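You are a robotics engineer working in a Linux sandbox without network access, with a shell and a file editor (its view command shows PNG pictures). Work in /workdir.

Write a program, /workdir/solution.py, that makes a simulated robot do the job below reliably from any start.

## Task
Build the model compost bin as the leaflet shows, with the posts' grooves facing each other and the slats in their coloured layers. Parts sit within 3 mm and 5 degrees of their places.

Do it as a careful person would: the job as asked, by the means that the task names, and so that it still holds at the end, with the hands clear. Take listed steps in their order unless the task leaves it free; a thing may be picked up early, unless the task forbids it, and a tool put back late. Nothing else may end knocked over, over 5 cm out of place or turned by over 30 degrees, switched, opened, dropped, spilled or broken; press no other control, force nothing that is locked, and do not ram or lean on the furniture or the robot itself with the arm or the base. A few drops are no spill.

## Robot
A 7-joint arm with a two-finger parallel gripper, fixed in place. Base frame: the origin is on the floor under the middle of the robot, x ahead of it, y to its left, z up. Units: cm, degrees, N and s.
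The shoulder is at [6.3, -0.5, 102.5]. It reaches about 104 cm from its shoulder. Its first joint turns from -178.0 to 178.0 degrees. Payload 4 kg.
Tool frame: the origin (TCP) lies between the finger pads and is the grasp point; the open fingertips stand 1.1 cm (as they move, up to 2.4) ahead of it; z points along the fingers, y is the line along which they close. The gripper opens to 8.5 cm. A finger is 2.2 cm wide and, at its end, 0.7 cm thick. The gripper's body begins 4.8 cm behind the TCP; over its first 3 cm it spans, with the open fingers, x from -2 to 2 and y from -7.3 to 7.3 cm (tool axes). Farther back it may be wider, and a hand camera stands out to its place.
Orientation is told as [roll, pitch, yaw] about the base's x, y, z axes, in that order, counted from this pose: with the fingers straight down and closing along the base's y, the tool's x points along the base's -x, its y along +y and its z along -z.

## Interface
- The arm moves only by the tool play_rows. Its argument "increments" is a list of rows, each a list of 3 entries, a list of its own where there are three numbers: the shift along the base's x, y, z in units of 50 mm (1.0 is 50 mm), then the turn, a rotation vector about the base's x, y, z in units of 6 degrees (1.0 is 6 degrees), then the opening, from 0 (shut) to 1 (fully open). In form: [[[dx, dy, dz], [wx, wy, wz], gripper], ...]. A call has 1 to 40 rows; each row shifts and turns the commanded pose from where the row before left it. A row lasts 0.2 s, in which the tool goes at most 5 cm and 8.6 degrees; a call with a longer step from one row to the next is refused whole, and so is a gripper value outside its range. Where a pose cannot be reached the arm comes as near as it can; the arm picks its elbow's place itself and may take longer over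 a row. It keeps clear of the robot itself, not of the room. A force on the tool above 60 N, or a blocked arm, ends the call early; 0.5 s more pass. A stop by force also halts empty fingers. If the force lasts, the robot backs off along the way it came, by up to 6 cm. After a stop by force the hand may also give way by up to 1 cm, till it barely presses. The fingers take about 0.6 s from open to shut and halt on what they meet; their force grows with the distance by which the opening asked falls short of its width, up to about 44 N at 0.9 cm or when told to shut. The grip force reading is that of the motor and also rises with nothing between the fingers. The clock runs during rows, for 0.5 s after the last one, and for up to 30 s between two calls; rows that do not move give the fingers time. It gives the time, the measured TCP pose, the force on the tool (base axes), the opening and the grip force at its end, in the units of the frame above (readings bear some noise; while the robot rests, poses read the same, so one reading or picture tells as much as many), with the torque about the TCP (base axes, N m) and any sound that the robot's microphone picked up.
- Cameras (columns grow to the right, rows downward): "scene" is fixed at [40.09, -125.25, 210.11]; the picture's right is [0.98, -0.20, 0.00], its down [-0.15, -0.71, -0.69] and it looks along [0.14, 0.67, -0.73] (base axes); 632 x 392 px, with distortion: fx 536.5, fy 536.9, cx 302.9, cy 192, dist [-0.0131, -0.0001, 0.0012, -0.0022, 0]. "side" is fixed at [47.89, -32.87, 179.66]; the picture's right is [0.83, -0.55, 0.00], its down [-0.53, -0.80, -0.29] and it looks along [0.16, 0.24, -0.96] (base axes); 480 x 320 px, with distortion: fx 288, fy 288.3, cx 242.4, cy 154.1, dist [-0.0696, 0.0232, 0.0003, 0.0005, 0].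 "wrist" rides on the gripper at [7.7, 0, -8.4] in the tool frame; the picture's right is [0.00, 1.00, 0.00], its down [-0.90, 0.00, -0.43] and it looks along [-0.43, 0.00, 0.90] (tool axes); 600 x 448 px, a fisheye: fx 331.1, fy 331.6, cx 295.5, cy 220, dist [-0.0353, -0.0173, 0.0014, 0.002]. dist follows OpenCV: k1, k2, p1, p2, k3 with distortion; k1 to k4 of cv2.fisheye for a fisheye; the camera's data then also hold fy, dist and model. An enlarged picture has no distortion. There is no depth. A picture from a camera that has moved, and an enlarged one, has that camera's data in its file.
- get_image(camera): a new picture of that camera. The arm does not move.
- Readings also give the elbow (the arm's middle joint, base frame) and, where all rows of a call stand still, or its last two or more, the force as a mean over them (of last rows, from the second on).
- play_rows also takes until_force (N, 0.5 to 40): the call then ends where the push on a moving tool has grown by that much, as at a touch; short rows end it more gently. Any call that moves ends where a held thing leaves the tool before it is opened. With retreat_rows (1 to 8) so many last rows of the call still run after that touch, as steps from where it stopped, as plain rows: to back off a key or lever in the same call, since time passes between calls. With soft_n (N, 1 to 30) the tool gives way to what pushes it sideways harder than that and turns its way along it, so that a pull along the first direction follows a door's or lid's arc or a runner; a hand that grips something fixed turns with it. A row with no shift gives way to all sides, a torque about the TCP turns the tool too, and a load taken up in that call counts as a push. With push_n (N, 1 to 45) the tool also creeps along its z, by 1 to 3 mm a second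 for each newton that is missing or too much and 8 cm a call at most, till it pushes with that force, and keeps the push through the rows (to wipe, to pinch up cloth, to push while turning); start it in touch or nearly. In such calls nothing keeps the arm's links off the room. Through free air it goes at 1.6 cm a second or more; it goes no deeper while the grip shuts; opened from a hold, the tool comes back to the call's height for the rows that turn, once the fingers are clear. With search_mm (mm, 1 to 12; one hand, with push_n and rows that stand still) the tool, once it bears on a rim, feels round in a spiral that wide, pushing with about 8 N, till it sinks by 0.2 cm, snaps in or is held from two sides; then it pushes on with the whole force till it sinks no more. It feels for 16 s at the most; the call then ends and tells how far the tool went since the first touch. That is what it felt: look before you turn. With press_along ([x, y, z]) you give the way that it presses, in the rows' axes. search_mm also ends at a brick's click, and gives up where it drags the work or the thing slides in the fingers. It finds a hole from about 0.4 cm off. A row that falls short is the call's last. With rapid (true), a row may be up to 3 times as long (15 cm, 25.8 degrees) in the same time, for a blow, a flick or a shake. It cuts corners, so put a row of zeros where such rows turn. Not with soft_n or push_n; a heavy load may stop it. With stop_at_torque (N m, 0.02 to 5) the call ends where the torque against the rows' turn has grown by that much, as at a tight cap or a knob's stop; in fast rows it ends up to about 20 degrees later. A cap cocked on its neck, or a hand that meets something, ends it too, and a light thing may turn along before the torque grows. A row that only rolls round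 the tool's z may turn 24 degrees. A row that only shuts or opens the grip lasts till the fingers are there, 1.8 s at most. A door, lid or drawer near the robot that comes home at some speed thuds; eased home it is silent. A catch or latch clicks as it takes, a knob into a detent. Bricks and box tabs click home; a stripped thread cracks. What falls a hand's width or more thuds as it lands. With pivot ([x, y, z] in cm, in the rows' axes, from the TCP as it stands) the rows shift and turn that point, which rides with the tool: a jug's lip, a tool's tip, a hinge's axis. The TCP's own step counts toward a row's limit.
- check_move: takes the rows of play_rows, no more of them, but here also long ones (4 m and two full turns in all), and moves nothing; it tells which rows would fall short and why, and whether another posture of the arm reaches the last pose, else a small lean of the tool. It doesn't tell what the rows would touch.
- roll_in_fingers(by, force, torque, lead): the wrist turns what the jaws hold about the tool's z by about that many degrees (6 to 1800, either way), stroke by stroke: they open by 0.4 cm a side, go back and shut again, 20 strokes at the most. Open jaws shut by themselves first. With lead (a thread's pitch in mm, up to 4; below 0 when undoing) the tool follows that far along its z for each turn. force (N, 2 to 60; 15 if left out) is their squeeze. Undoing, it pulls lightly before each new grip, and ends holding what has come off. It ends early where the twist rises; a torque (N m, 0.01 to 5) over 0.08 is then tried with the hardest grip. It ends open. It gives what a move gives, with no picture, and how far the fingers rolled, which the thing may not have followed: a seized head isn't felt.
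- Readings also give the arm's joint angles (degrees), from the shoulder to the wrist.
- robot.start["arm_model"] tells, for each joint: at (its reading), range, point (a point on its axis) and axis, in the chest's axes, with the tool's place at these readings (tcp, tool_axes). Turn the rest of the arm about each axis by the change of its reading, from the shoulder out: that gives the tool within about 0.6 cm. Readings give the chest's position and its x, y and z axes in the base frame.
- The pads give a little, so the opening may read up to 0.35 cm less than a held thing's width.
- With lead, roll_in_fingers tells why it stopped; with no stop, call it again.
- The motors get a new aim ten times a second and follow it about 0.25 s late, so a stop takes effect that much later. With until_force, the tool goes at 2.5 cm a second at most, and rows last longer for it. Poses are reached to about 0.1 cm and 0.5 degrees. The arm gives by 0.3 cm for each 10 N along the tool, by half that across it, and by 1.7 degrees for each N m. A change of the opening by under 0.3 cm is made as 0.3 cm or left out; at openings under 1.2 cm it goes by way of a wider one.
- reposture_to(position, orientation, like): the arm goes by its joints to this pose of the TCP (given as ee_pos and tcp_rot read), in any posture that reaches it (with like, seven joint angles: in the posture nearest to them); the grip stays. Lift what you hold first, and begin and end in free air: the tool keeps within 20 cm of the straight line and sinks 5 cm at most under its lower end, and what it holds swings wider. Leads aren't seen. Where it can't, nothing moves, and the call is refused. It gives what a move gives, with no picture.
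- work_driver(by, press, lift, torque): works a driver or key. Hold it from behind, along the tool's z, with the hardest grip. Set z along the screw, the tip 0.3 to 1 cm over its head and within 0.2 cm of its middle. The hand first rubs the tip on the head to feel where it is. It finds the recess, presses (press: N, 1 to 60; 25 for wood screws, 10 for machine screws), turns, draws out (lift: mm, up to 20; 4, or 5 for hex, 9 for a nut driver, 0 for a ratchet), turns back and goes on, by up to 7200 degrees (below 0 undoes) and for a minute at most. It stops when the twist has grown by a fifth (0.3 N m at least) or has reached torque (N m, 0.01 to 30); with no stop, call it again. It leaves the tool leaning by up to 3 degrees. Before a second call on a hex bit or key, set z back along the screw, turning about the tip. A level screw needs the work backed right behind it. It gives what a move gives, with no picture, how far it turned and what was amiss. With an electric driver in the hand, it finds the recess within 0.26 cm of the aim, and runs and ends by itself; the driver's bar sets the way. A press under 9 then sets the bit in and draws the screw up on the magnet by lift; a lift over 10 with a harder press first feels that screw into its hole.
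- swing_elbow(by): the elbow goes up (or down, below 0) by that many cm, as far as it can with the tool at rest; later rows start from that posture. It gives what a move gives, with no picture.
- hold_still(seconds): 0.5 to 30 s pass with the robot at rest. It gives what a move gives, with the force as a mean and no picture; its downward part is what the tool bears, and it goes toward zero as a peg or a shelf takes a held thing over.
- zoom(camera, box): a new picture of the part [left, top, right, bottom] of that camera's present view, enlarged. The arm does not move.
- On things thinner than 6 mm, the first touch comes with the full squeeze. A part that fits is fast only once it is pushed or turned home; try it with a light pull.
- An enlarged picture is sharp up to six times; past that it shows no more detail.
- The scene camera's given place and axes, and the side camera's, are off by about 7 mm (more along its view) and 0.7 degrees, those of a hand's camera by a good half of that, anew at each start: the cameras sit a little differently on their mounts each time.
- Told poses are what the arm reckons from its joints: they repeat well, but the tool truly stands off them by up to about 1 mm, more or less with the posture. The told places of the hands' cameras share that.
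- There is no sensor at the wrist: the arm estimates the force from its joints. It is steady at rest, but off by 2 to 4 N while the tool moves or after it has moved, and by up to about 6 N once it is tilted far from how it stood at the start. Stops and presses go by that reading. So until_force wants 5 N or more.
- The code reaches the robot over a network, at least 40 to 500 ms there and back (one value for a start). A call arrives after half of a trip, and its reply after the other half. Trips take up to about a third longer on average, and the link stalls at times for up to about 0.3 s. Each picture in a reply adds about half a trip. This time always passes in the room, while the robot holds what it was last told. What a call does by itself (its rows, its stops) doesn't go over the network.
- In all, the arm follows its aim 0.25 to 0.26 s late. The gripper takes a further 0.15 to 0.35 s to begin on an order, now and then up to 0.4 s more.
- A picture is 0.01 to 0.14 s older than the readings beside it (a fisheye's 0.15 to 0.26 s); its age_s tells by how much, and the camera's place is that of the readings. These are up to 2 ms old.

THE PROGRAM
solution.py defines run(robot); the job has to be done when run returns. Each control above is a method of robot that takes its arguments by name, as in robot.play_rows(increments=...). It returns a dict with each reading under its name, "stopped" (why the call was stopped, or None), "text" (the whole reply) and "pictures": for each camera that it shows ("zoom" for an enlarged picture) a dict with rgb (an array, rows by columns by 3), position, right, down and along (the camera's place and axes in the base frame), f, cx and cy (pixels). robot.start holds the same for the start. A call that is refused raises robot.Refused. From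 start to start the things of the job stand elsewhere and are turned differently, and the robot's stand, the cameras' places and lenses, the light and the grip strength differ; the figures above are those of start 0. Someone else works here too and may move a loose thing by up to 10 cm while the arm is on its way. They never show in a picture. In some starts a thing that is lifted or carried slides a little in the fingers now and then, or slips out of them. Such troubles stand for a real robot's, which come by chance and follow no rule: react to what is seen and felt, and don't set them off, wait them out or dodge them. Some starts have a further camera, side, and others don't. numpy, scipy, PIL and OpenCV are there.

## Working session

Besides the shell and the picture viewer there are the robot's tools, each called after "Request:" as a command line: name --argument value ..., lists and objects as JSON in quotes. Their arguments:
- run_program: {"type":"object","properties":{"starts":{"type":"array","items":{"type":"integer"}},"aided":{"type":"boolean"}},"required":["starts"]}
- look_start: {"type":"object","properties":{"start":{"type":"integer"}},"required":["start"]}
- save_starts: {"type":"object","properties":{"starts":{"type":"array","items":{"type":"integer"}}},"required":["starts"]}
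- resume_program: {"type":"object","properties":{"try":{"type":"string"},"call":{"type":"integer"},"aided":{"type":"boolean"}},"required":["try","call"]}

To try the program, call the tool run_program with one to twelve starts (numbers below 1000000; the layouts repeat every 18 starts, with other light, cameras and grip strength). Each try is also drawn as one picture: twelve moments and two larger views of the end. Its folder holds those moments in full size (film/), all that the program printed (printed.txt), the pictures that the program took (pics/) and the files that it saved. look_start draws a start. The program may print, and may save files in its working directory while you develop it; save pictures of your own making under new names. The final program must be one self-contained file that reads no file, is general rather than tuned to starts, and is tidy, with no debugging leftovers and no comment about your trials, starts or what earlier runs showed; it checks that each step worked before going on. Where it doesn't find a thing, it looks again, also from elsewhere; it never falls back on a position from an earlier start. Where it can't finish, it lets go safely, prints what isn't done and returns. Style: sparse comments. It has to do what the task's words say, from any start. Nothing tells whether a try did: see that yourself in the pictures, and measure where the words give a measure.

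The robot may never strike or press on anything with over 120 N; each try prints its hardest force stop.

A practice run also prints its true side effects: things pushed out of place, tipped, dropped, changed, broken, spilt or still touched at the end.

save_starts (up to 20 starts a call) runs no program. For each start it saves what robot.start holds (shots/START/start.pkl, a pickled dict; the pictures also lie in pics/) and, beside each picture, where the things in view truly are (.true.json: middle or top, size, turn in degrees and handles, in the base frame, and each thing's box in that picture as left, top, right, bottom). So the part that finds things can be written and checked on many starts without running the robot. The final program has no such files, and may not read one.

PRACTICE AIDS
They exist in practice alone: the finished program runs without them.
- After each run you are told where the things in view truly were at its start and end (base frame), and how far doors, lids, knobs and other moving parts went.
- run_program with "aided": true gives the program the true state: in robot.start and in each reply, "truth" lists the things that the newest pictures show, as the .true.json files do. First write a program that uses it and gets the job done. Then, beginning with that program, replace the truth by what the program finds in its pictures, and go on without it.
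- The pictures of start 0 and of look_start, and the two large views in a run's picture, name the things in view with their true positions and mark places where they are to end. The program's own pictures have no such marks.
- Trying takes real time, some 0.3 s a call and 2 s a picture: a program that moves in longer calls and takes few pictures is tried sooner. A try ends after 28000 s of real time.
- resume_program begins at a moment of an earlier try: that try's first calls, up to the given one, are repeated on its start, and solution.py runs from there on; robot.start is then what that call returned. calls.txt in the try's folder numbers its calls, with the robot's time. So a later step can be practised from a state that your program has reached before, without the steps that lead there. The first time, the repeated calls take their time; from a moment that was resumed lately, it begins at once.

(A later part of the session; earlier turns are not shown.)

```bash
cd /workdir && cat src/a_geom.py src/b_vision.py src/c_detect.py
```

```text
"""Builds the model compost bin. Units: cm, degrees, N."""
import itertools

import cv2
import numpy as np
from scipy.ndimage import gaussian_filter1d
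from scipy.spatial.transform import Rotation

norm, inv = np.linalg.norm, np.linalg.inv
UP = np.array([0.0, 0.0, 1.0])


# ---------------------------------------------------------------- geometry

def spin(vector):
    return cv2.Rodrigues(np.radians(np.array(vector, float)))[0]


def rx(angle):
    return spin([angle, 0, 0])


def ry(angle):
    return spin([0, angle, 0])


def rz(angle):
    return spin([0, 0, angle])


def pose(place=(0, 0, 0), axes=np.eye(3)):
    T = np.eye(4)
    T[:3, :3], T[:3, 3] = axes, place
    return T


def turned(axes):
    return pose(axes=axes)


def shifted(T, by):
    return pose(by) @ T


def raised(T, by):
    return shifted(T, by * UP)


def carry(T, points):
    return np.asarray(points, float) @ T[:3, :3].T + T[:3, 3]


def nudged(T, step):
    return T @ pose(step[:3], spin(step[3:]))


def difference(A, B):
    """Shift and rotation vector that lead from pose A to pose B, in the base's axes."""
    return B[:3, 3] - A[:3, 3], Rotation.from_matrix(B[:3, :3] @ A[:3, :3].T).as_rotvec(degrees=True)


def between(A, B, share):
    shift, turn = difference(A, B)
    return pose(A[:3, 3] + share * shift, spin(share * turn) @ A[:3, :3])


def bearing(v):
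    return np.degrees(np.arctan2(v[1], v[0]))


def slant(v):
    return np.degrees(np.arccos(np.clip(v[2] / norm(v), -1, 1)))


def unit(v):
    return v / norm(v, axis=-1, keepdims=True)


def block(x, y, z):
    low, high = np.array([x, y, z], float).T
    return pose((low + high) / 2), (high - low) / 2, False


def rod(radius, z):
    return pose([0, 0, (z[0] + z[1]) / 2]), np.array([radius, radius, (z[1] - z[0]) / 2]), True


def placed(T, solids, grow=0.0):
    return [(T @ S, half + grow, is_round) for S, half, is_round in solids]


class Solids:
    """A set of boxes and cylinders."""

    def __init__(self, solids):
        self.solids = list(solids)
        frames = np.array([s[0] for s in solids])
        self.axes, self.centre = frames[:, :3, :3], frames[:, None, :3, 3]
        self.half = np.array([s[1] for s in solids])[:, None]
        self.round = np.array([s[2] for s in solids])

    def plus(self, solids):
        return Solids(self.solids + solids)

    def distances(self, points, which=slice(None)):
        q = np.abs((points - self.centre[which]) @ self.axes[which])
        r = self.round[which]
        q[r, :, 0] = np.hypot(q[r, :, 0], q[r, :, 1])
        q -= self.half[which]
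        q[r, :, 1] = -np.inf
        return norm(np.maximum(q, 0), axis=2) + np.minimum(q.max(2), 0)

    def gap(self, points, enough=3.0):
        """Least distance of the points from the solids, up to `enough`."""
        extent = (np.abs(self.axes) * self.half).sum(2) + enough
        centre = self.centre[:, 0]
        points = points[points[:, 2] < (centre + extent)[:, 2].max()]
        if not len(points):
            return enough
        near = ((centre - extent < points.max(0)) & (centre + extent > points.min(0))).all(1)
        return min(enough, self.distances(points, near).min()) if near.any() else enough

    def hide(self, eye, points):
        o = (eye - self.centre) @ self.axes
        d = (points - eye) @ self.axes + 1e-12
        t = np.stack([(-self.half - o) / d, (self.half - o) / d])
        enter, leave = t.min(0), t.max(0)
        r = self.round
        a, b = (d[r, :, :2] ** 2).sum(2), (d[r, :, :2] * o[r, :, :2]).sum(2)
        root = b * b - a * ((o[r, :, :2] ** 2).sum(2) - self.half[r, :, 0] ** 2)
        root = np.where(root > 0, np.sqrt(np.abs(root)), -1.0)
        enter[r, :, 0], leave[r, :, 0] = (-b - root) / a, (-b + root) / a
        return (np.maximum(enter.max(2), 0) < np.minimum(leave.min(2), 1)).any(0)


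def strokes(corners, piece, closed=True):
    """Short line segments along a polygon, leaving out its corners."""
    corners = np.array(corners, float)
    out = []
    for a, b in list(zip(corners, np.roll(corners, -1, 0)))[:None if closed else -1]:
        length = norm(b - a)
        rim = min(0.15, 0.12 * piece / length + 0.03 / length)
        p = a + np.linspace(rim, 1 - rim, max(1, round(length / piece)) + 1)[:, None] * (b - a)
        out.append(np.stack([p[:-1], p[1:]], 1))
    return np.concatenate(out)


def rectangle(a, b, z, x=0.0, y=0.0):
    return [[x + a, y + b, z], [x - a, y + b, z], [x - a, y - b, z], [x + a, y - b, z]]


def ring(radius, z, n=24):
    a = np.arange(n + 1) * 2 * np.pi / n
    radius *= 1 + (np.pi / n) ** 2 / 3
    p = np.stack([radius * np.cos(a), radius * np.sin(a), np.full(n + 1, z)], 1)
    return np.stack([p[:-1], p[1:]], 1)


def prism(outline, z0, z1, piece):
    xy = np.array(outline, float)[:, :2]
    ends = [strokes(np.c_[xy, np.full(len(xy), z)], piece) for z in (z0, z1)]
    return ends + [strokes([[*p, z0], [*p, z1]], 2 * piece, False) for p in xy]


def skin(solids, spacing):
    """Points on the surfaces of solids."""
    out = []
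    for S, half, is_round in solids:
        ticks = [np.linspace(-h, h, int(np.ceil(2 * h / spacing)) + 1) for h in half]
        if is_round:
            p = np.concatenate([ring(half[0], z, max(6, int(7 * half[0] / spacing)))[:, 0] for z in ticks[2]])
        else:
            p = np.array(list(itertools.product(*ticks)))
            p = p[(np.abs(p) > half - 1e-6).any(1)]
        out.append(carry(S, p))
    return np.concatenate(out)


class Shape:
    def __init__(self, solids, lines, core=None):
        self.solids, self.lines = solids, np.concatenate(lines)
        self.core = Solids(placed(np.eye(4), core or solids, -0.012))
        self.skin = skin(solids, 0.8)
        self.middle = (self.skin.min(0) + self.skin.max(0)) / 2

    def edges(self, eye):
        """The edge segments that an eye (in the shape's frame) sees."""
        lines = [self.lines]
        for S, (radius, _, h), is_round in self.solids:
            if is_round and norm(eye[:2]) > radius:
                for side in (1, -1):
                    a = np.arctan2(eye[1], eye[0]) + side * np.arccos(radius / norm(eye[:2]))
                    p = S[:3, 3] + [radius * np.cos(a), radius * np.sin(a), 0]
                    lines.append(strokes([p - h * UP, p + h * UP], 0.6, False))
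        lines = np.concatenate(lines)
        return lines[~self.core.hide(eye, lines.mean(1))]


# ---------------------------------------------------------------- the kit

TABLE = 74.0
BASE_H, SOCKET_DEPTH, SLOT_DEPTH, PITCH = 2.2, 1.5, 1.0, 7.0
POST_H, TUBE_H, SLAT_H, LID_H, COLLAR_H, BOARD_H = 11.1, 14.5, 3.2, 0.8, 2.0, 1.4
DIAL_R, DIAL_H, STEM_R, STEM_L, REST_TILT, BEVEL = 1.8, 1.2, 0.22, 7.0, 14.0, 0.15
CORNERS = [(-1, -1), (1, -1), (1, 1), (-1, 1)]
POST_SECTION = [(1.2, 1.2), (0.35, 1.2), (0.35, 0.6), (-0.35, 0.6), (-0.35, 1.2), (-1.2, 1.2), (-1.2, -1.2),
                (1.2, -1.2), (1.2, -0.35), (0.6, -0.35), (0.6, 0.35), (1.2, 0.35)]

SHAPES = {
    'base': Shape([block((-10, 10), (-10, 10), (-BASE_H, 0))],
                  [strokes(rectangle(10, 10, 0), 2.0), ring(1.15, 0, 12)]
                  + [strokes(rectangle(1.25, 1.25, 0, PITCH * a, PITCH * b), 0.8) for a, b in CORNERS]),
    'post': Shape([block((-1.2, 1.2), (-1.2, 1.2), (0, POST_H))], prism(POST_SECTION, 0, POST_H, 0.45)),
    'tube': Shape([rod(1.1, (0, TUBE_H))], [ring(1.1, 0), ring(1.1, TUBE_H), ring(0.55, TUBE_H, 12)]),
    'slat': Shape([block((-6.35, 6.35), (-0.3, 0.3), (0, SLAT_H))],
                  [strokes([[-6.3, y, z], [6.3, y, z]], 1.2, False) for y in (-0.3, 0.3) for z in (BEVEL, SLAT_H - BEVEL)]
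                  + [strokes([[x, y, 0.2], [x, y, SLAT_H - 0.2]], 1.0, False) for x in (-6.33, 6.33) for y in (-0.3, 0.3)]
                  + [strokes([[x, -0.26, z], [x, 0.26, z]], 0.13, False) for x in (-6.33, 6.33) for z in (0.1, SLAT_H - 0.1)],
                  [block((-6.33, 6.33), (-0.3, 0.3), (BEVEL, SLAT_H - BEVEL))]),
    'lid': Shape([block((-8.7, 8.7), (-8.7, 8.7), (0, LID_H)), rod(2.2, (LID_H, LID_H + COLLAR_H))],
                 [strokes(rectangle(8.7, 8.7, z), 1.2) for z in (0, LID_H)]
                 + [ring(2.2, LID_H + 0.02), ring(2.2, LID_H + COLLAR_H), ring(1.2, LID_H + COLLAR_H)]),
    'thermometer': Shape([rod(DIAL_R, (0, DIAL_H)), rod(STEM_R, (0.6 - STEM_L, 0))],
                         [ring(DIAL_R, 0), ring(DIAL_R, DIAL_H)]),
    'holder': Shape([rod(1.1, (0, 7.0))], [ring(1.1, 0.02), ring(1.1, 7.0), ring(0.32, 7.0, 8)]),
    'socket': Shape([block((-1, 1), (-1, 1), (-1, -0.5))], [strokes(rectangle(1.25, 1.25, 0), 0.35)]),
    'hole': Shape([block((-0.5, 0.5), (-0.5, 0.5), (-1, -0.5))], [ring(1.15, 0)]),
    'slot': Shape([block((-6, 6), (-0.2, 0.2), (-1, -0.5))], [strokes(rectangle(6.4, 0.35, 0), 0.4)]),
}
SHAPES['rack'] = SHAPES['tray'] = Shape([block((-14.9, 14.9), (-15.2, 15.2), (-BOARD_H, 0))],
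                                        [strokes(rectangle(14.9, 15.2, 0), 2.0)])


# ---------------------------------------------------------------- pictures and model fitting

class View:
    """One picture with its camera; `mount` corrects the told place of the camera."""

    def __init__(self, picture, mount, tool=None, hand=()):
        self.rgb = picture['rgb']
        self.image = self.rgb.astype(np.float32)
        u, _, vt = np.linalg.svd(np.stack([picture[k] for k in ('right', 'down', 'along')], 1))
        self.told = pose(picture['position'], u @ vt)
        self.focal = np.array([picture['f'], picture.get('fy', picture['f'])])
        self.centre = np.array([picture['cx'], picture['cy']])
        self.fisheye = picture['dist'] if picture.get('model') == 'fisheye' else None
        self.size = np.array(self.rgb.shape[1::-1])
        self.tool, self.hand = tool, list(hand)
        self.tints = {}
        self.remount(mount)

    def remount(self, mount):
        T = nudged(self.told, mount)
        self.axes, self.eye, self.cache = T[:3, :3], T[:3, 3], {}
        return self

    def project(self, points):
        q = (points - self.eye) @ self.axes
        if self.fisheye is None:
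            return q[..., :2] / np.maximum(q[..., 2:], 1e-3) * self.focal + self.centre
        h = np.hypot(q[..., 0], q[..., 1]) + 1e-9
        t = np.minimum(np.arctan2(h, q[..., 2]), 1.5)
        t = t * np.polyval([*self.fisheye[::-1], 1], t * t)
        return q[..., :2] * (t / h)[..., None] * self.focal + self.centre

    def covers(self, uv, rim=3):
        inside = ((uv > rim) & (uv < self.size - 1 - rim)).all(-1)
        return inside if self.fisheye is None else inside & (norm((uv - self.centre) / self.focal, axis=-1) < 0.97)

    def scale(self, points):
        return self.focal[0] / norm(points - self.eye, axis=-1)

    def sample(self, image, uv):
        flat = uv.reshape(-1, uv.shape[-2], 2).astype(np.float32)
        out = cv2.remap(image, flat, None, cv2.INTER_LINEAR, borderMode=cv2.BORDER_REPLICATE)
        return out.reshape(uv.shape[:-1] + image.shape[2:])

    def gradients(self, blur):
        """Colour structure tensor, scaled so that a step of one level gives one."""
        blur = max(1.0, round(2 * blur) / 2)
        if blur not in self.cache:
            smooth = cv2.GaussianBlur(self.image, (0, 0), blur)
            gx, gy = (cv2.Sobel(smooth, cv2.CV_32F, *d, scale=blur * 2.5 / 8) for d in ((1, 0), (0, 1)))
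            self.cache[blur] = np.stack([(gx * gx).mean(2), (gx * gy).mean(2), (gy * gy).mean(2)], 2)
        return self.cache[blur]

    def visible(self, shape, T, others):
        lines = shape.edges(carry(inv(T), self.eye))
        world = carry(T, lines)
        uv = self.project(world)
        keep = self.covers(uv).all(1) & (norm(uv[:, 1] - uv[:, 0], axis=1) > 1.5)
        if self.hand or others:
            screen = Solids(self.hand + list(others))
            keep &= ~screen.hide(self.eye, world.reshape(-1, 3)).reshape(-1, 2).any(1)
        return lines[keep]

    def match(self, lines, reach):
        """For each segment the picture edge near it: point, normal, contrast and weight."""
        uv = self.project(lines)
        along, middle = uv[:, 1] - uv[:, 0], uv.mean(1)
        normal = unit(along)[:, ::-1] * [1, -1]
        step = np.maximum(0.6, reach * self.scale(lines.mean(1)) / 8)
        ticks = np.arange(-14, 15)
        grid = (uv[:, 0, None, None] + along[:, None, None] * np.linspace(0.05, 0.95, 9)[:, None, None]
                + (normal * step[:, None])[:, None, None] * ticks[:, None])
        profile = self.sample(self.image, grid).mean(1)
        slope = norm(gaussian_filter1d(profile, 1.5, axis=1, order=1), axis=2) * 2.2
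        peak = (slope[:, 1:-1] >= slope[:, :-2]) & (slope[:, 1:-1] > slope[:, 2:])
        merit = peak * np.sqrt(slope[:, 1:-1]) * np.maximum(0, 1 - (ticks[1:-1] / 10) ** 2)
        i, k = np.arange(len(lines)), merit.argmax(1) + 1
        a, b, c = slope[i, k - 1], slope[i, k], slope[i, k + 1]
        offset = (ticks[k] + 0.5 * (a - c) / np.minimum(a - 2 * b + c, -1e-6)) * step
        contrast = np.where(merit.max(1) > 0, b, 0)
        apart = middle[:, None] - middle[None]
        crowded = ((np.abs(normal @ normal.T) > 0.95) & (np.abs((apart * normal[:, None]).sum(2)) < 4)
                   & (np.abs((apart * unit(along)[:, None]).sum(2)) < 0.45 * norm(along, axis=1)[:, None])
                   & (norm(lines.mean(1)[:, None] - lines.mean(1), axis=2) > 0.25)).any(1)
        weight = np.clip((contrast - 2) / 6, 0, 1) * np.where(crowded, 0.2, 1.0)
        return middle + normal * np.where(contrast > 0, offset, 0)[:, None], normal, contrast, weight

    def misfit(self, lines, matches):
        """Distances (cm) of segments from the edges that they were matched to."""
        point, normal = matches[:2]
        return ((self.project(lines).mean(1) - point) * normal).sum(1) / self.scale(lines.mean(1))


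def descend(residual, x, sigma, weight, noise, rounds=4):
    """Robust least squares with a prior of the given spread around zero; spread 0 fixes a value."""
    free = np.flatnonzero(sigma)
    x = np.array(x, float)
    for _ in range(rounds):
        r = residual(x)
        J = np.stack([(residual(x + 1e-3 * np.eye(len(x))[k]) - r) / 1e-3 for k in free], 1)
        w = weight / (1 + (r / noise) ** 2) / (2 * noise) ** 2
        x[free] -= np.linalg.solve(J.T @ (J * w[:, None]) + np.diag(sigma[free] ** -2.0),
                                   J.T @ (w * r) + x[free] * sigma[free] ** -2.0)
    return x


def fit(views, shape, T, sigma, others=(), reach=0.3, frame=None):
    """Pose of a shape by its edges, and the share of its edges that the pictures confirm.

    `sigma` is the spread of the guess T along and about the axes of `frame`."""
    frame = pose(carry(T, shape.middle)) if frame is None else frame
    rest, x, sigma = inv(frame) @ T, np.zeros(6), np.array(sigma, float)
    finest = 2.5 / max(v.scale(frame[:3, 3]) for v in views)
    for window in [max(finest, reach / 2 ** k) for k in range(5)]:
        T = nudged(frame, x) @ rest
        seen = [(v, lines) for v in views for lines in [v.visible(shape, T, others)] if len(lines)]
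        if sum(len(lines) for _, lines in seen) < 8:
            return T, 0.0
        matches = [v.match(carry(T, lines), window) for v, lines in seen]

        def residual(y):
            S = nudged(frame, y) @ rest
            return np.concatenate([v.misfit(carry(S, lines), m) for (v, lines), m in zip(seen, matches)])

        x = descend(residual, x, sigma, np.concatenate([m[3] for m in matches]), window / 4)
    contrast = np.concatenate([m[2] for m in matches])
    close = np.abs(residual(x)) < np.concatenate([0.025 + 0.6 / v.scale(carry(T, l.mean(1))) for v, l in seen])
    return nudged(frame, x) @ rest, float(np.mean(close & (contrast > 3.5)))


def scan(views, shape, guesses, span, step, others=(), keep=3, plane=np.eye(3)[:2]):
    """The best few poses among the guesses, each shifted over a grid in a plane, judged by edges."""
    ticks = np.arange(-round(span / step), round(span / step) + 1) * step
    shifts = np.array(list(itertools.product(ticks, ticks))) @ plane
    found = []
    for T in guesses:
        total, count = np.zeros(len(shifts)), 10
        for v in views:
            lines = carry(T, v.visible(shape, T, others))
            if not len(lines):
                continue
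            lines = lines[::1 + len(lines) // 90]
            uv, middle = v.project(lines), lines.mean(1)
            ny, nx = (unit(uv[:, 1] - uv[:, 0]) * [-1, 1]).T
            tensor = v.sample(v.gradients(0.6 * step * v.scale(middle[0])), v.project(middle + shifts[:, None]))
            across = (tensor * np.stack([nx * nx, 2 * nx * ny, ny * ny], 1)).sum(2)
            energy = tensor[..., 0] + tensor[..., 2]
            total += ((2 * across - energy) / (energy + 60) * (energy / (energy + 1000) + 1) / 2).sum(1)
            count += len(lines)
        found.append((total.max() / count, shifted(T, shifts[total.argmax()])))
    return [T for _, T in sorted(found, key=lambda f: -f[0])[:keep]]


def fit_held(views, shape, T, sigma, pads):
    """Pose of a held part: as it was taken, unless a slide along the pads fits clearly better."""
    firm = fit(views, shape, T, sigma * [0.3, 1, 0.2, 1, 0.1, 1], (), 0.15, pads)
    if firm[1] > 0.95:
        return firm
    guesses = [pads @ turned(ry(a)) @ inv(pads) @ T for a in np.arange(-18, 18.1, 1.5)]
    guesses = [T] + [S for span in (0.5, 1.4) for S in scan(views, shape, guesses, span, span / 16, (), 3, pads[:3, [0, 2]].T)]

    def merit(found):
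        return found[1] - 0.01 * norm(np.r_[difference(np.eye(4), inv(pads) @ found[0] @ inv(T) @ pads)] / sigma * [1, 0, 1, 0, 1, 0]) ** 2

    slid = max((fit(views, shape, S, sigma, (), 0.15, pads) for S in guesses), key=merit)
    log('     tight %.2f loose %.2f' % (firm[1], slid[1]), np.r_[difference(np.eye(4), inv(pads) @ slid[0] @ inv(T) @ pads)])  #DBG
    return slid if merit(slid) > firm[1] + 0.05 else firm


def calibrate(views, base, mount, others=()):
    """Error of the camera's mount and pose of the base, from pictures of the base."""
    shape = SHAPES['base']
    flat = [2, 2, 1, 0.2, 0.2, 5]
    seen = []
    for v in views:
        guess = scan([v.remount(mount)], shape, [base @ turned(rz(a)) for a in range(-4, 5, 2)], 2.0, 0.15, others, 1)[0]
        T, share = fit([v], shape, guess, [1, 1, 2, 2, 2, 3], others)
        if share > 0.6:
            lines = v.visible(shape, T, others)
            seen.append((v, lines, v.match(carry(T, lines), 0.1)))
    if len(seen) < 4:
        return None

    def residual(x):
        T = nudged(base, x[6:])
        return np.concatenate([v.remount(x[:6]).misfit(carry(T, lines), m) for v, lines, m in seen])

    x = np.r_[mount, np.zeros(6)]
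    for noise in (1.0, 0.3, 0.1, 0.04):
        x = descend(residual, x, np.array([1.0] * 6 + flat), np.concatenate([m[3] for *_, m in seen]), noise)
    return x[:6], nudged(base, x[6:]), float(np.median(np.abs(residual(x))))


# ---------------------------------------------------------------- finding things by colour

CELL = 0.2
GROUND = np.stack(np.meshgrid(np.arange(24, 96, CELL), np.arange(-80, 56, CELL), [0.0], indexing='ij'), -1)[:, :, 0]


def band(x, low, high, soft):
    return np.clip((x - low) / soft + 0.5, 0, 1) * np.clip((high - x) / soft + 0.5, 0, 1)


def table_white(views):
    samples = []
    for v in views:
        uv = v.project(GROUND[60:300:4, 50:620:4] + TABLE * UP)
        samples.append(v.sample(v.image, uv)[v.covers(uv)])
    table = np.concatenate(samples)
    level = table.min(1)
    return np.median(table[(level >= np.percentile(level, 70)) & (level <= np.percentile(level, 92))], 0)


def tint(view, white):
    """Notes how well each pixel matches each material, relative to the white of the table."""
    grain = max(1.0, view.focal[0] / 500)
    r, g, b = cv2.split((cv2.GaussianBlur(view.image, (0, 0), 0.7 * grain) + 2) / (white + 2))
    red, blue = np.log(r / g), np.log(b / g)
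    neutral = band(red, -0.1, 0.1, 0.06) * band(blue, -0.14, 0.18, 0.08)
    busy = np.hypot(cv2.Sobel(g, -1, 1, 0), cv2.Sobel(g, -1, 0, 1)) * grain
    view.tints = {
        'base': neutral * band(g, 0.26, 0.62, 0.08),
        'tube': band(r - g, -0.04, 0.05, 0.02) * band(g - b, -1, 0.11, 0.03) * band(g, -1, 0.29, 0.06),
        'wood': band(red, 0.05, 0.21, 0.05) * band(blue, -0.55, -0.16, 0.08) * band(g, 0.5, 2, 0.1),
        'post': band(red, 0.21, 0.55, 0.05) * band(blue, -1.2, -0.25, 0.1) * band(g, 0.2, 2, 0.1),
        'lid': band(red, -3, -0.3, 0.1) * band(blue, -0.62, 0.1, 0.1),
        'brown': band(red, 0.24, 0.75, 0.08) * band(g, -1, 0.38, 0.08),
        'green': band(red, -0.8, -0.12, 0.1) * band(blue, -4, -0.55, 0.1),
        'yellow': band(red, 0.04, 0.34, 0.08) * band(blue, -4, -0.7, 0.15) * band(g, 0.36, 2, 0.08),
        'steel': cv2.blur(cv2.erode(neutral * band(g, 0.3, 2, 0.1), np.ones((3, 3))) * np.clip(busy / 0.3 - 0.3, 0, 1),
                          (int(7 * grain),) * 2).clip(0, 1),
    }
    return view


def unobstructed(view, z, solids):
    """The cells of a plane in whose direction the picture shows none of the solids."""
    points = GROUND[1::3, 1::3] + z * UP
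    free = view.covers(view.project(points), 8)
    free[free] = ~Solids(solids).hide(view.eye, view.eye + 1.5 * (points[free] - view.eye))
    return cv2.resize(cv2.erode(free.astype(np.float32), np.ones((3, 3))), GROUND.shape[1::-1])


def plan_view(views, material, heights, known=()):
    """Map of a material over the table: where the pictures agree on it at the given heights."""
    total = weight = 1e-4
    for v, z in itertools.product(views, heights):
        if ('plan', z) not in v.cache:
            sharpness = np.minimum(v.scale(GROUND + z * UP) / 6, 2.0) ** 3
            v.cache['plan', z] = (v.project(GROUND + z * UP).astype(np.float32),
                                  (unobstructed(v, z, v.hand) * sharpness).astype(np.float32))
        uv, w = v.cache['plan', z]
        w = w * unobstructed(v, z, known) if known else w
        total, weight = total + w * np.sqrt(v.sample(v.tints[material], uv)), weight + w
    return ((total / (weight + 0.05)) ** 2).astype(np.float32)


def peaks(plan, half, yaws, count, least=0.2, rim=1.0):
    """Places and turns at which a rectangle of the given half size stands out in a map."""
    n = int((np.hypot(*half) + rim) / CELL) + 2
    offsets = np.stack(np.meshgrid(*[np.arange(-n, n + 1) * CELL] * 2, indexing='ij'), -1)
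    scores = []
    for yaw in yaws:
        out = (np.abs(offsets @ rz(yaw)[:2, :2]) - half).max(-1)
        inside, around = band(out, -99, 0, CELL), band(out, 0, rim, CELL)
        scores.append(cv2.filter2D(plan, -1, inside / inside.sum() - 0.8 * around / around.sum()))
    score, best = np.max(scores, 0), np.argmax(scores, 0)
    found = []
    while len(found) < count and score.max() > least:
        at = np.unravel_index(score.argmax(), score.shape)
        T = pose(GROUND[at], rz(yaws[best[at]]))
        found.append((T, float(score[at])))
        score[(np.abs(carry(inv(T), GROUND)[..., :2]) < 2 * np.array(half) + 0.6).all(-1)] = -1
    return found
```

```bash
cd /workdir && cat src/d_arm.py src/e_plan.py
```

```text
# ---------------------------------------------------------------- the arm

SHOULDER = np.array([6.0, 0.0, 102.48])
UPPER_ARM, FOREARM, HAND_LENGTH, FULL_OPENING = 42.07, 31.44, 30.95, 8.5
FINGERS_DOWN = np.diag([-1.0, 1.0, -1.0])


class Trouble(Exception):
    """A step did not go as planned."""


def attitude(heading, lean=0.0):
    """Tool axes with the camera's side towards `heading` and the fingers leaning that way."""
    return rz(heading + 180) @ FINGERS_DOWN @ ry(lean)


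def joints_for(T):
    """Joint angles with the elbow straight above the arm, or None if the pose is out of range."""
    w = T[:3, 3] - HAND_LENGTH * T[:3, 2] - SHOULDER
    d, out = norm(w), np.hypot(w[0], w[1])
    if not (36 < d < 73 and out > 14):
        return None
    j1 = bearing(w)
    j4 = np.degrees(np.arccos((d * d - UPPER_ARM ** 2 - FOREARM ** 2) / (2 * UPPER_ARM * FOREARM)))
    j2 = slant(w) - np.degrees(np.arccos((d * d + UPPER_ARM ** 2 - FOREARM ** 2) / (2 * UPPER_ARM * d)))
    M = (rz(j1) @ ry(j2 + j4)).T @ T[:3, :3] * [-1, -1, 1]
    s = 1 if M[0, 2] >= 0 else -1
    j5, j6, j7 = -bearing(s * M[:, 2]), s * slant(M[:, 2]), -bearing(s * M[2] * [-1, 1, 0])
    return np.array([j1, j2, 0, j4, j5, j6, j7]) if 15 < j6 < 113 and abs(j7) < 168 else None


def tool_for(q):
    fore = rz(q[0]) @ ry(q[1] + q[3])
    R = fore @ rz(-q[4]) @ ry(q[5]) @ rz(180 - q[6])
    return pose(SHOULDER + UPPER_ARM * (rz(q[0]) @ ry(q[1]))[:, 2] + FOREARM * fore[:, 2] + HAND_LENGTH * R[:, 2], R)


def strain(T):
    """Cost of a pose near the ends of the arm's range."""
    q = joints_for(T)
    if q is None:
        return np.inf
    return float(sum(max(0, x) ** 2 for x in ((32 - q[3]) / 14, (abs(q[6]) - 140) / 25, (q[5] - 100) / 10, (35 - q[5]) / 15)))


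def fingertip(width):
    return np.sqrt(5.715 ** 2 - (width / 2 - 0.55) ** 2) - 3.29


def link(a, b, radius, half_x):
    a, b = np.array([0, *a]), np.array([0, *b])
    return pose((a + b) / 2, rx(bearing((b - a)[1:]))), np.array([half_x, norm(b - a) / 2 + 0.6 * radius, radius]), False


def hand_solids(width):
    y, z, k = width / 2, fingertip(width), width / FULL_OPENING
    finger = [block((-1.1, 1.1), (y, y + 0.75), (z - 1.3, z)), block((-1.1, 1.1), (y, y + 1.4), (z - 4.0, z - 1.3)),
              link((y + 0.8, z - 4.7), (y + 2.5, z - 5.1), 0.75, 1.4),
              link((y + 2.5, z - 5.1), (5.6 + 1.0 * k, -6.5 - 2.0 * k), 0.75, 1.35),
              link((1.3, -8.4), (y + 0.7, z - 5.3), 0.6, 1.95), link((3.0, -9.0), (5.6 + 1.0 * k, -6.5 - 2.0 * k), 0.75, 1.35)]
    body = [block((-2, 2), (-2.3, 2.3), (-7.8, -4.8)), block((-3.1, 3.1), (-4.2, 4.2), (-10.2, -7.8)),
            block((-5.35, -3), (-1.65, 1.65), (-12.1, -8.4)), rod(3.75, (-14.2, -10.2)), rod(4.7, (-31, -14.2)),
            block((3.3, 7.7), (-4.5, 4.5), (-16.3, -14.2))]
    return finger + placed(turned(rz(180)), finger) + body


CAMERA_BOX = (pose([8.2, 0, -9.95], ry(-25.5)), np.array([1.3, 1.6, 1.3]), False)
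HAND_SKINS = {}


def hand_skin(width):
    key = round(width, 1)
    if key not in HAND_SKINS:
        solids = hand_solids(key) + [CAMERA_BOX]
        HAND_SKINS[key] = np.concatenate([skin([s], 0.7 if s[0][2, 3] > -7.5 else 1.5) for s in solids])
    return HAND_SKINS[key]


class Arm:
    """Moves the tool; `aim` is the commanded pose and `tool` the measured one."""

    def __init__(self, robot):
        self.robot = robot
        self.opening = FULL_OPENING
        self.read(robot.start)
        self.aim = self.tool

    def read(self, reply):
        R = Rotation.from_euler('xyz', reply['tcp_rot'], degrees=True).as_matrix()
        self.tool = pose(reply['ee_pos'], R @ FINGERS_DOWN)
        self.width, self.force = reply['grip_width'], np.array(reply['force'])
        self.joints, self.stopped = np.array(reply['joint angles']), reply['stopped']
        self.reply = reply  #DBG

    def follow(self, path, pace=4.0, **options):
        """Goes through the poses at `pace` cm a row; returns False if something stopped it."""
        rows, grip = [], self.opening / FULL_OPENING
        for A, B in zip([self.aim] + path, path + path[-1:] * 2):
            shift, turn = difference(A, B)
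            n = int(max(norm(shift) / pace, norm(turn) / (1.8 * max(pace, 2.0)))) + 1
            rows += [[(shift / n / 5).tolist(), (turn / n / 6).tolist(), grip]] * n
        rows.append([[0, 0, 0], [0, 0, 0], grip])
        for k in range(0, len(rows), 40):
            self.read(self.robot.play_rows(increments=rows[k:k + 40], **options))
            note_reply(self.reply)  #DBG
            if self.stopped:
                self.aim = self.tool
                return False
        self.aim = path[-1]
        return True

    def move(self, *path, pace=4.0):
        """A move through free air."""
        for _ in range(3):
            if not self.follow(list(path), pace):
                raise Trouble('the arm was stopped: %s' % self.stopped)
            shift, turn = difference(self.aim, self.tool)
            if norm(shift) < 0.16 and norm(turn) < 0.8:
                return
            log('   off', shift, turn, self.joints)  #DBG
            self.aim, path = self.tool, path[-1:]
        if norm(shift) > 0.5 or norm(turn) > 2:
            raise Trouble('the arm fell short of its goal')

    def settle(self, goal, points, tolerance):
        """Moves end a little off, by chance: steps aside and back till the points are over their marks."""
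        wanted = carry(goal, points)
        for k in range(20):
            miss, limit = (carry(self.tool, points) - wanted) * [1, 1, 0], tolerance * (1 + k / 15)
            if norm(miss, axis=1).max() < limit:
                break
            if norm(miss - miss.mean(0), axis=1).max() > 0.7 * limit:
                aim = pose(self.aim[:3, 3], rz(0.3 * difference(self.tool, goal)[1][2]) @ self.aim[:3, :3])
                aside = pose(aim[:3, 3], rz((2.4 + k % 3 * 0.4) * (-1) ** k) @ aim[:3, :3])
            else:
                aim = shifted(self.aim, -0.4 * miss.mean(0))
                aside = shifted(aim, rz(137 * k) @ [0.5, 0, 0])
            if not self.follow([aside, aside, aim]):
                raise Trouble('the arm was stopped: %s' % self.stopped)
        log('   settled', k, '%.3f' % norm(miss, axis=1).max())  #DBG

    def set_opening(self, opening):
        self.opening = float(np.clip(opening, 0, FULL_OPENING))
        self.follow([self.aim] * 2)

    def raise_elbow(self):
        if abs(self.joints[2]) > 28:
            log('   elbow', self.joints)  #DBG
            self.read(self.robot.swing_elbow(by=30))

    def reposture(self, T):
        angles = Rotation.from_matrix(T[:3, :3] @ FINGERS_DOWN).as_euler('xyz', degrees=True)
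        self.read(self.robot.reposture_to(position=T[:3, 3].tolist(), orientation=angles.tolist(), like=joints_for(T).tolist()))
        self.aim = self.tool


# ---------------------------------------------------------------- grasps and paths

class Part:
    def __init__(self, kind, T, colour=None):
        self.kind, self.shape, self.T, self.colour = kind, SHAPES[kind], T, colour
        self.name = '%s %s' % (colour, kind) if colour else kind

    def solids(self, grow=0.0):
        return placed(self.T, self.shape.solids, grow)

    @property
    def middle(self):
        return carry(self.T, self.shape.middle)

    @property
    def upright(self):
        return slant(self.T[:3, 2]) < 8


class Grasp:
    """A tool pose in the frame of a part."""

    def __init__(self, G, width, cost):
        self.G, self.width, self.cost = G, width, cost


def backed(T, by):
    return shifted(T, -by * T[:3, 2])


def grasps_of(kind):
    all_round, quarters, leans = range(0, 360, 15), range(0, 360, 90), range(-60, 61, 5)
    table = {
        'post': [(2.4, quarters, leans, [([0, 0, POST_H - 1.5], 0)])],
        'tube': [(2.2, all_round, leans[::2], [([0, 0, TUBE_H - 1.5], 0)])],
        'slat': [(0.6, (0, 180), leans, [([x, 0, SLAT_H - down], (x / 2.5) ** 2 + 0.8 - down)
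                                         for x in np.arange(-3, 3.1, 0.5) for down in (0.2, 0.5, 0.8)])],
        'lid': [(4.4, all_round, leans[8:-8], [([0, 0, LID_H + up], up - 1.3) for up in (1.35, 1.55, 1.75)])],
        'thermometer': [(2 * DIAL_R, all_round, range(-48, 121, 6), [([0, 0, z], 2 * z - 1.2) for z in (0.6, 1.0, 1.3)]),
                        (2 * STEM_R, all_round, range(88, 181, 8), [([0, 0, z], 1.5) for z in (-2.2, -3.5, -5.0)])],
    }
    return [Grasp(backed(pose(contact, attitude(heading, lean)), fingertip(width) - 1.0), width, cost)
            for width, headings, leans, contacts in table[kind]
            for heading in headings for lean in leans for contact, cost in contacts]


GRASPS = {kind: grasps_of(kind) for kind in ('post', 'tube', 'slat', 'lid', 'thermometer')}
SYMMETRY = {'post': 1, 'tube': 24, 'slat': 2, 'lid': 4, 'thermometer': 24}
PLAY, BACK_OFF = 1.4, 5.0


def awkward(T):
    """Cost of a leaning tool; the camera sees worse from below."""
    lean = 180 - slant(T[:3, 2])
    return (lean / 35) ** 2 * (1 if T[2, 0] > -0.02 else 2.5) + (T[2, 1] / 0.15) ** 2 if lean < 75 else np.inf


def cramped(world, poses, width):
    gap = min(world.gap(carry(T, hand_skin(width)), 0.6) for T in poses)
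    return np.inf if gap < 0.12 else 3 * ((0.6 - gap) / 0.45) ** 2


def best_transfer(T, lift, grasps, goals, drop, pick_world, place_world, bound=np.inf):
    """Cheapest grasp and goal to bring a part from T to a goal. With T None it is already held."""
    options = []
    for g in grasps:
        cost = g.cost
        if T is not None:
            at = T @ g.G
            cost += awkward(at)
            cost += strain(at) + 0.5 * strain(raised(at, lift)) if cost < bound else 0
        for goal in goals if cost < bound else ():
            to = goal @ g.G
            total = cost + awkward(to)
            if total < bound:
                options.append((total + strain(to) + 0.5 * strain(raised(to, drop + 1.5)), g, goal))
    best, picks = None, {}
    for cost, g, goal in sorted(options, key=lambda o: o[0]):
        if cost >= bound:
            break
        if g not in picks:
            picks[g] = 0 if T is None else cramped(
                pick_world, [backed(T @ g.G, d) for d in (0, 1, 2.5, BACK_OFF)] + [raised(T @ g.G, lift)], g.width + PLAY)
        cost += picks[g]
        if cost < bound:
            cost += max(cramped(place_world, [raised(goal @ g.G, h) for h in np.linspace(0, drop + 1, 5)], g.width + 0.8),
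                        cramped(place_world, [goal @ g.G], g.width) / 2)
        if cost < bound:
            bound, best = cost, (cost, g, goal)
    return best


def lifted(T, height):
    """The pose at a greater height, drawn towards the robot if it would be out of reach."""
    T = raised(T, max(0.0, height - T[2, 3]))
    inward = unit((SHOULDER - T[:3, 3]) * [1, 1, 0])
    return next((S for d in range(0, 16) for S in [shifted(T, d * inward)] if joints_for(S) is not None), None)


def line(A, B, step=1.5):
    shift, turn = difference(A, B)
    return [between(A, B, s) for s in np.linspace(0, 1, int(max(norm(shift) / step, norm(turn) / (3 * step))) + 2)[1:]]


def route(start, goal, body, world, ceiling):
    """Poses that lead the body (points in the tool's frame) from start to goal, over everything on long ways."""
    def clear(path, margin):
        return all(world.gap(carry(T, body), 2.0) >= margin for T in path)

    ends = min(1.5, 0.8 * min(world.gap(carry(T, body)) for T in (start, goal)))
    shift, turn = difference(start, goal)
    if norm(shift[:2]) < 9 and norm(turn) < 35:
        for path in ([goal], [raised(start, max(0, shift[2])), raised(goal, max(0, -shift[2])), goal]):
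            poses = [T for A, B in zip([start] + path, path) for T in line(A, B)]
            if clear(poses, ends) and all(joints_for(T) is not None for T in poses[-1:] + path):
                return path
    for extra in (0, 3, 6, 10):
        a, b = (lifted(T, ceiling + extra + T[2, 3] - carry(T, body)[:, 2].min()) for T in (start, goal))
        if a is None or b is None:
            continue
        qa, qb = joints_for(a), joints_for(b)
        n = int(max(norm(a[:3, 3] - b[:3, 3]) / 3.3, np.abs(qb - qa).max() / 5.5, norm(difference(a, b)[1]) / 6)) + 1
        swing = [tool_for(q) for q in np.linspace(qa, qb, n + 1)]
        if clear(swing, 1.5) and clear(line(start, a) + line(b, goal), ends):
            return swing + [goal]
    return None
```

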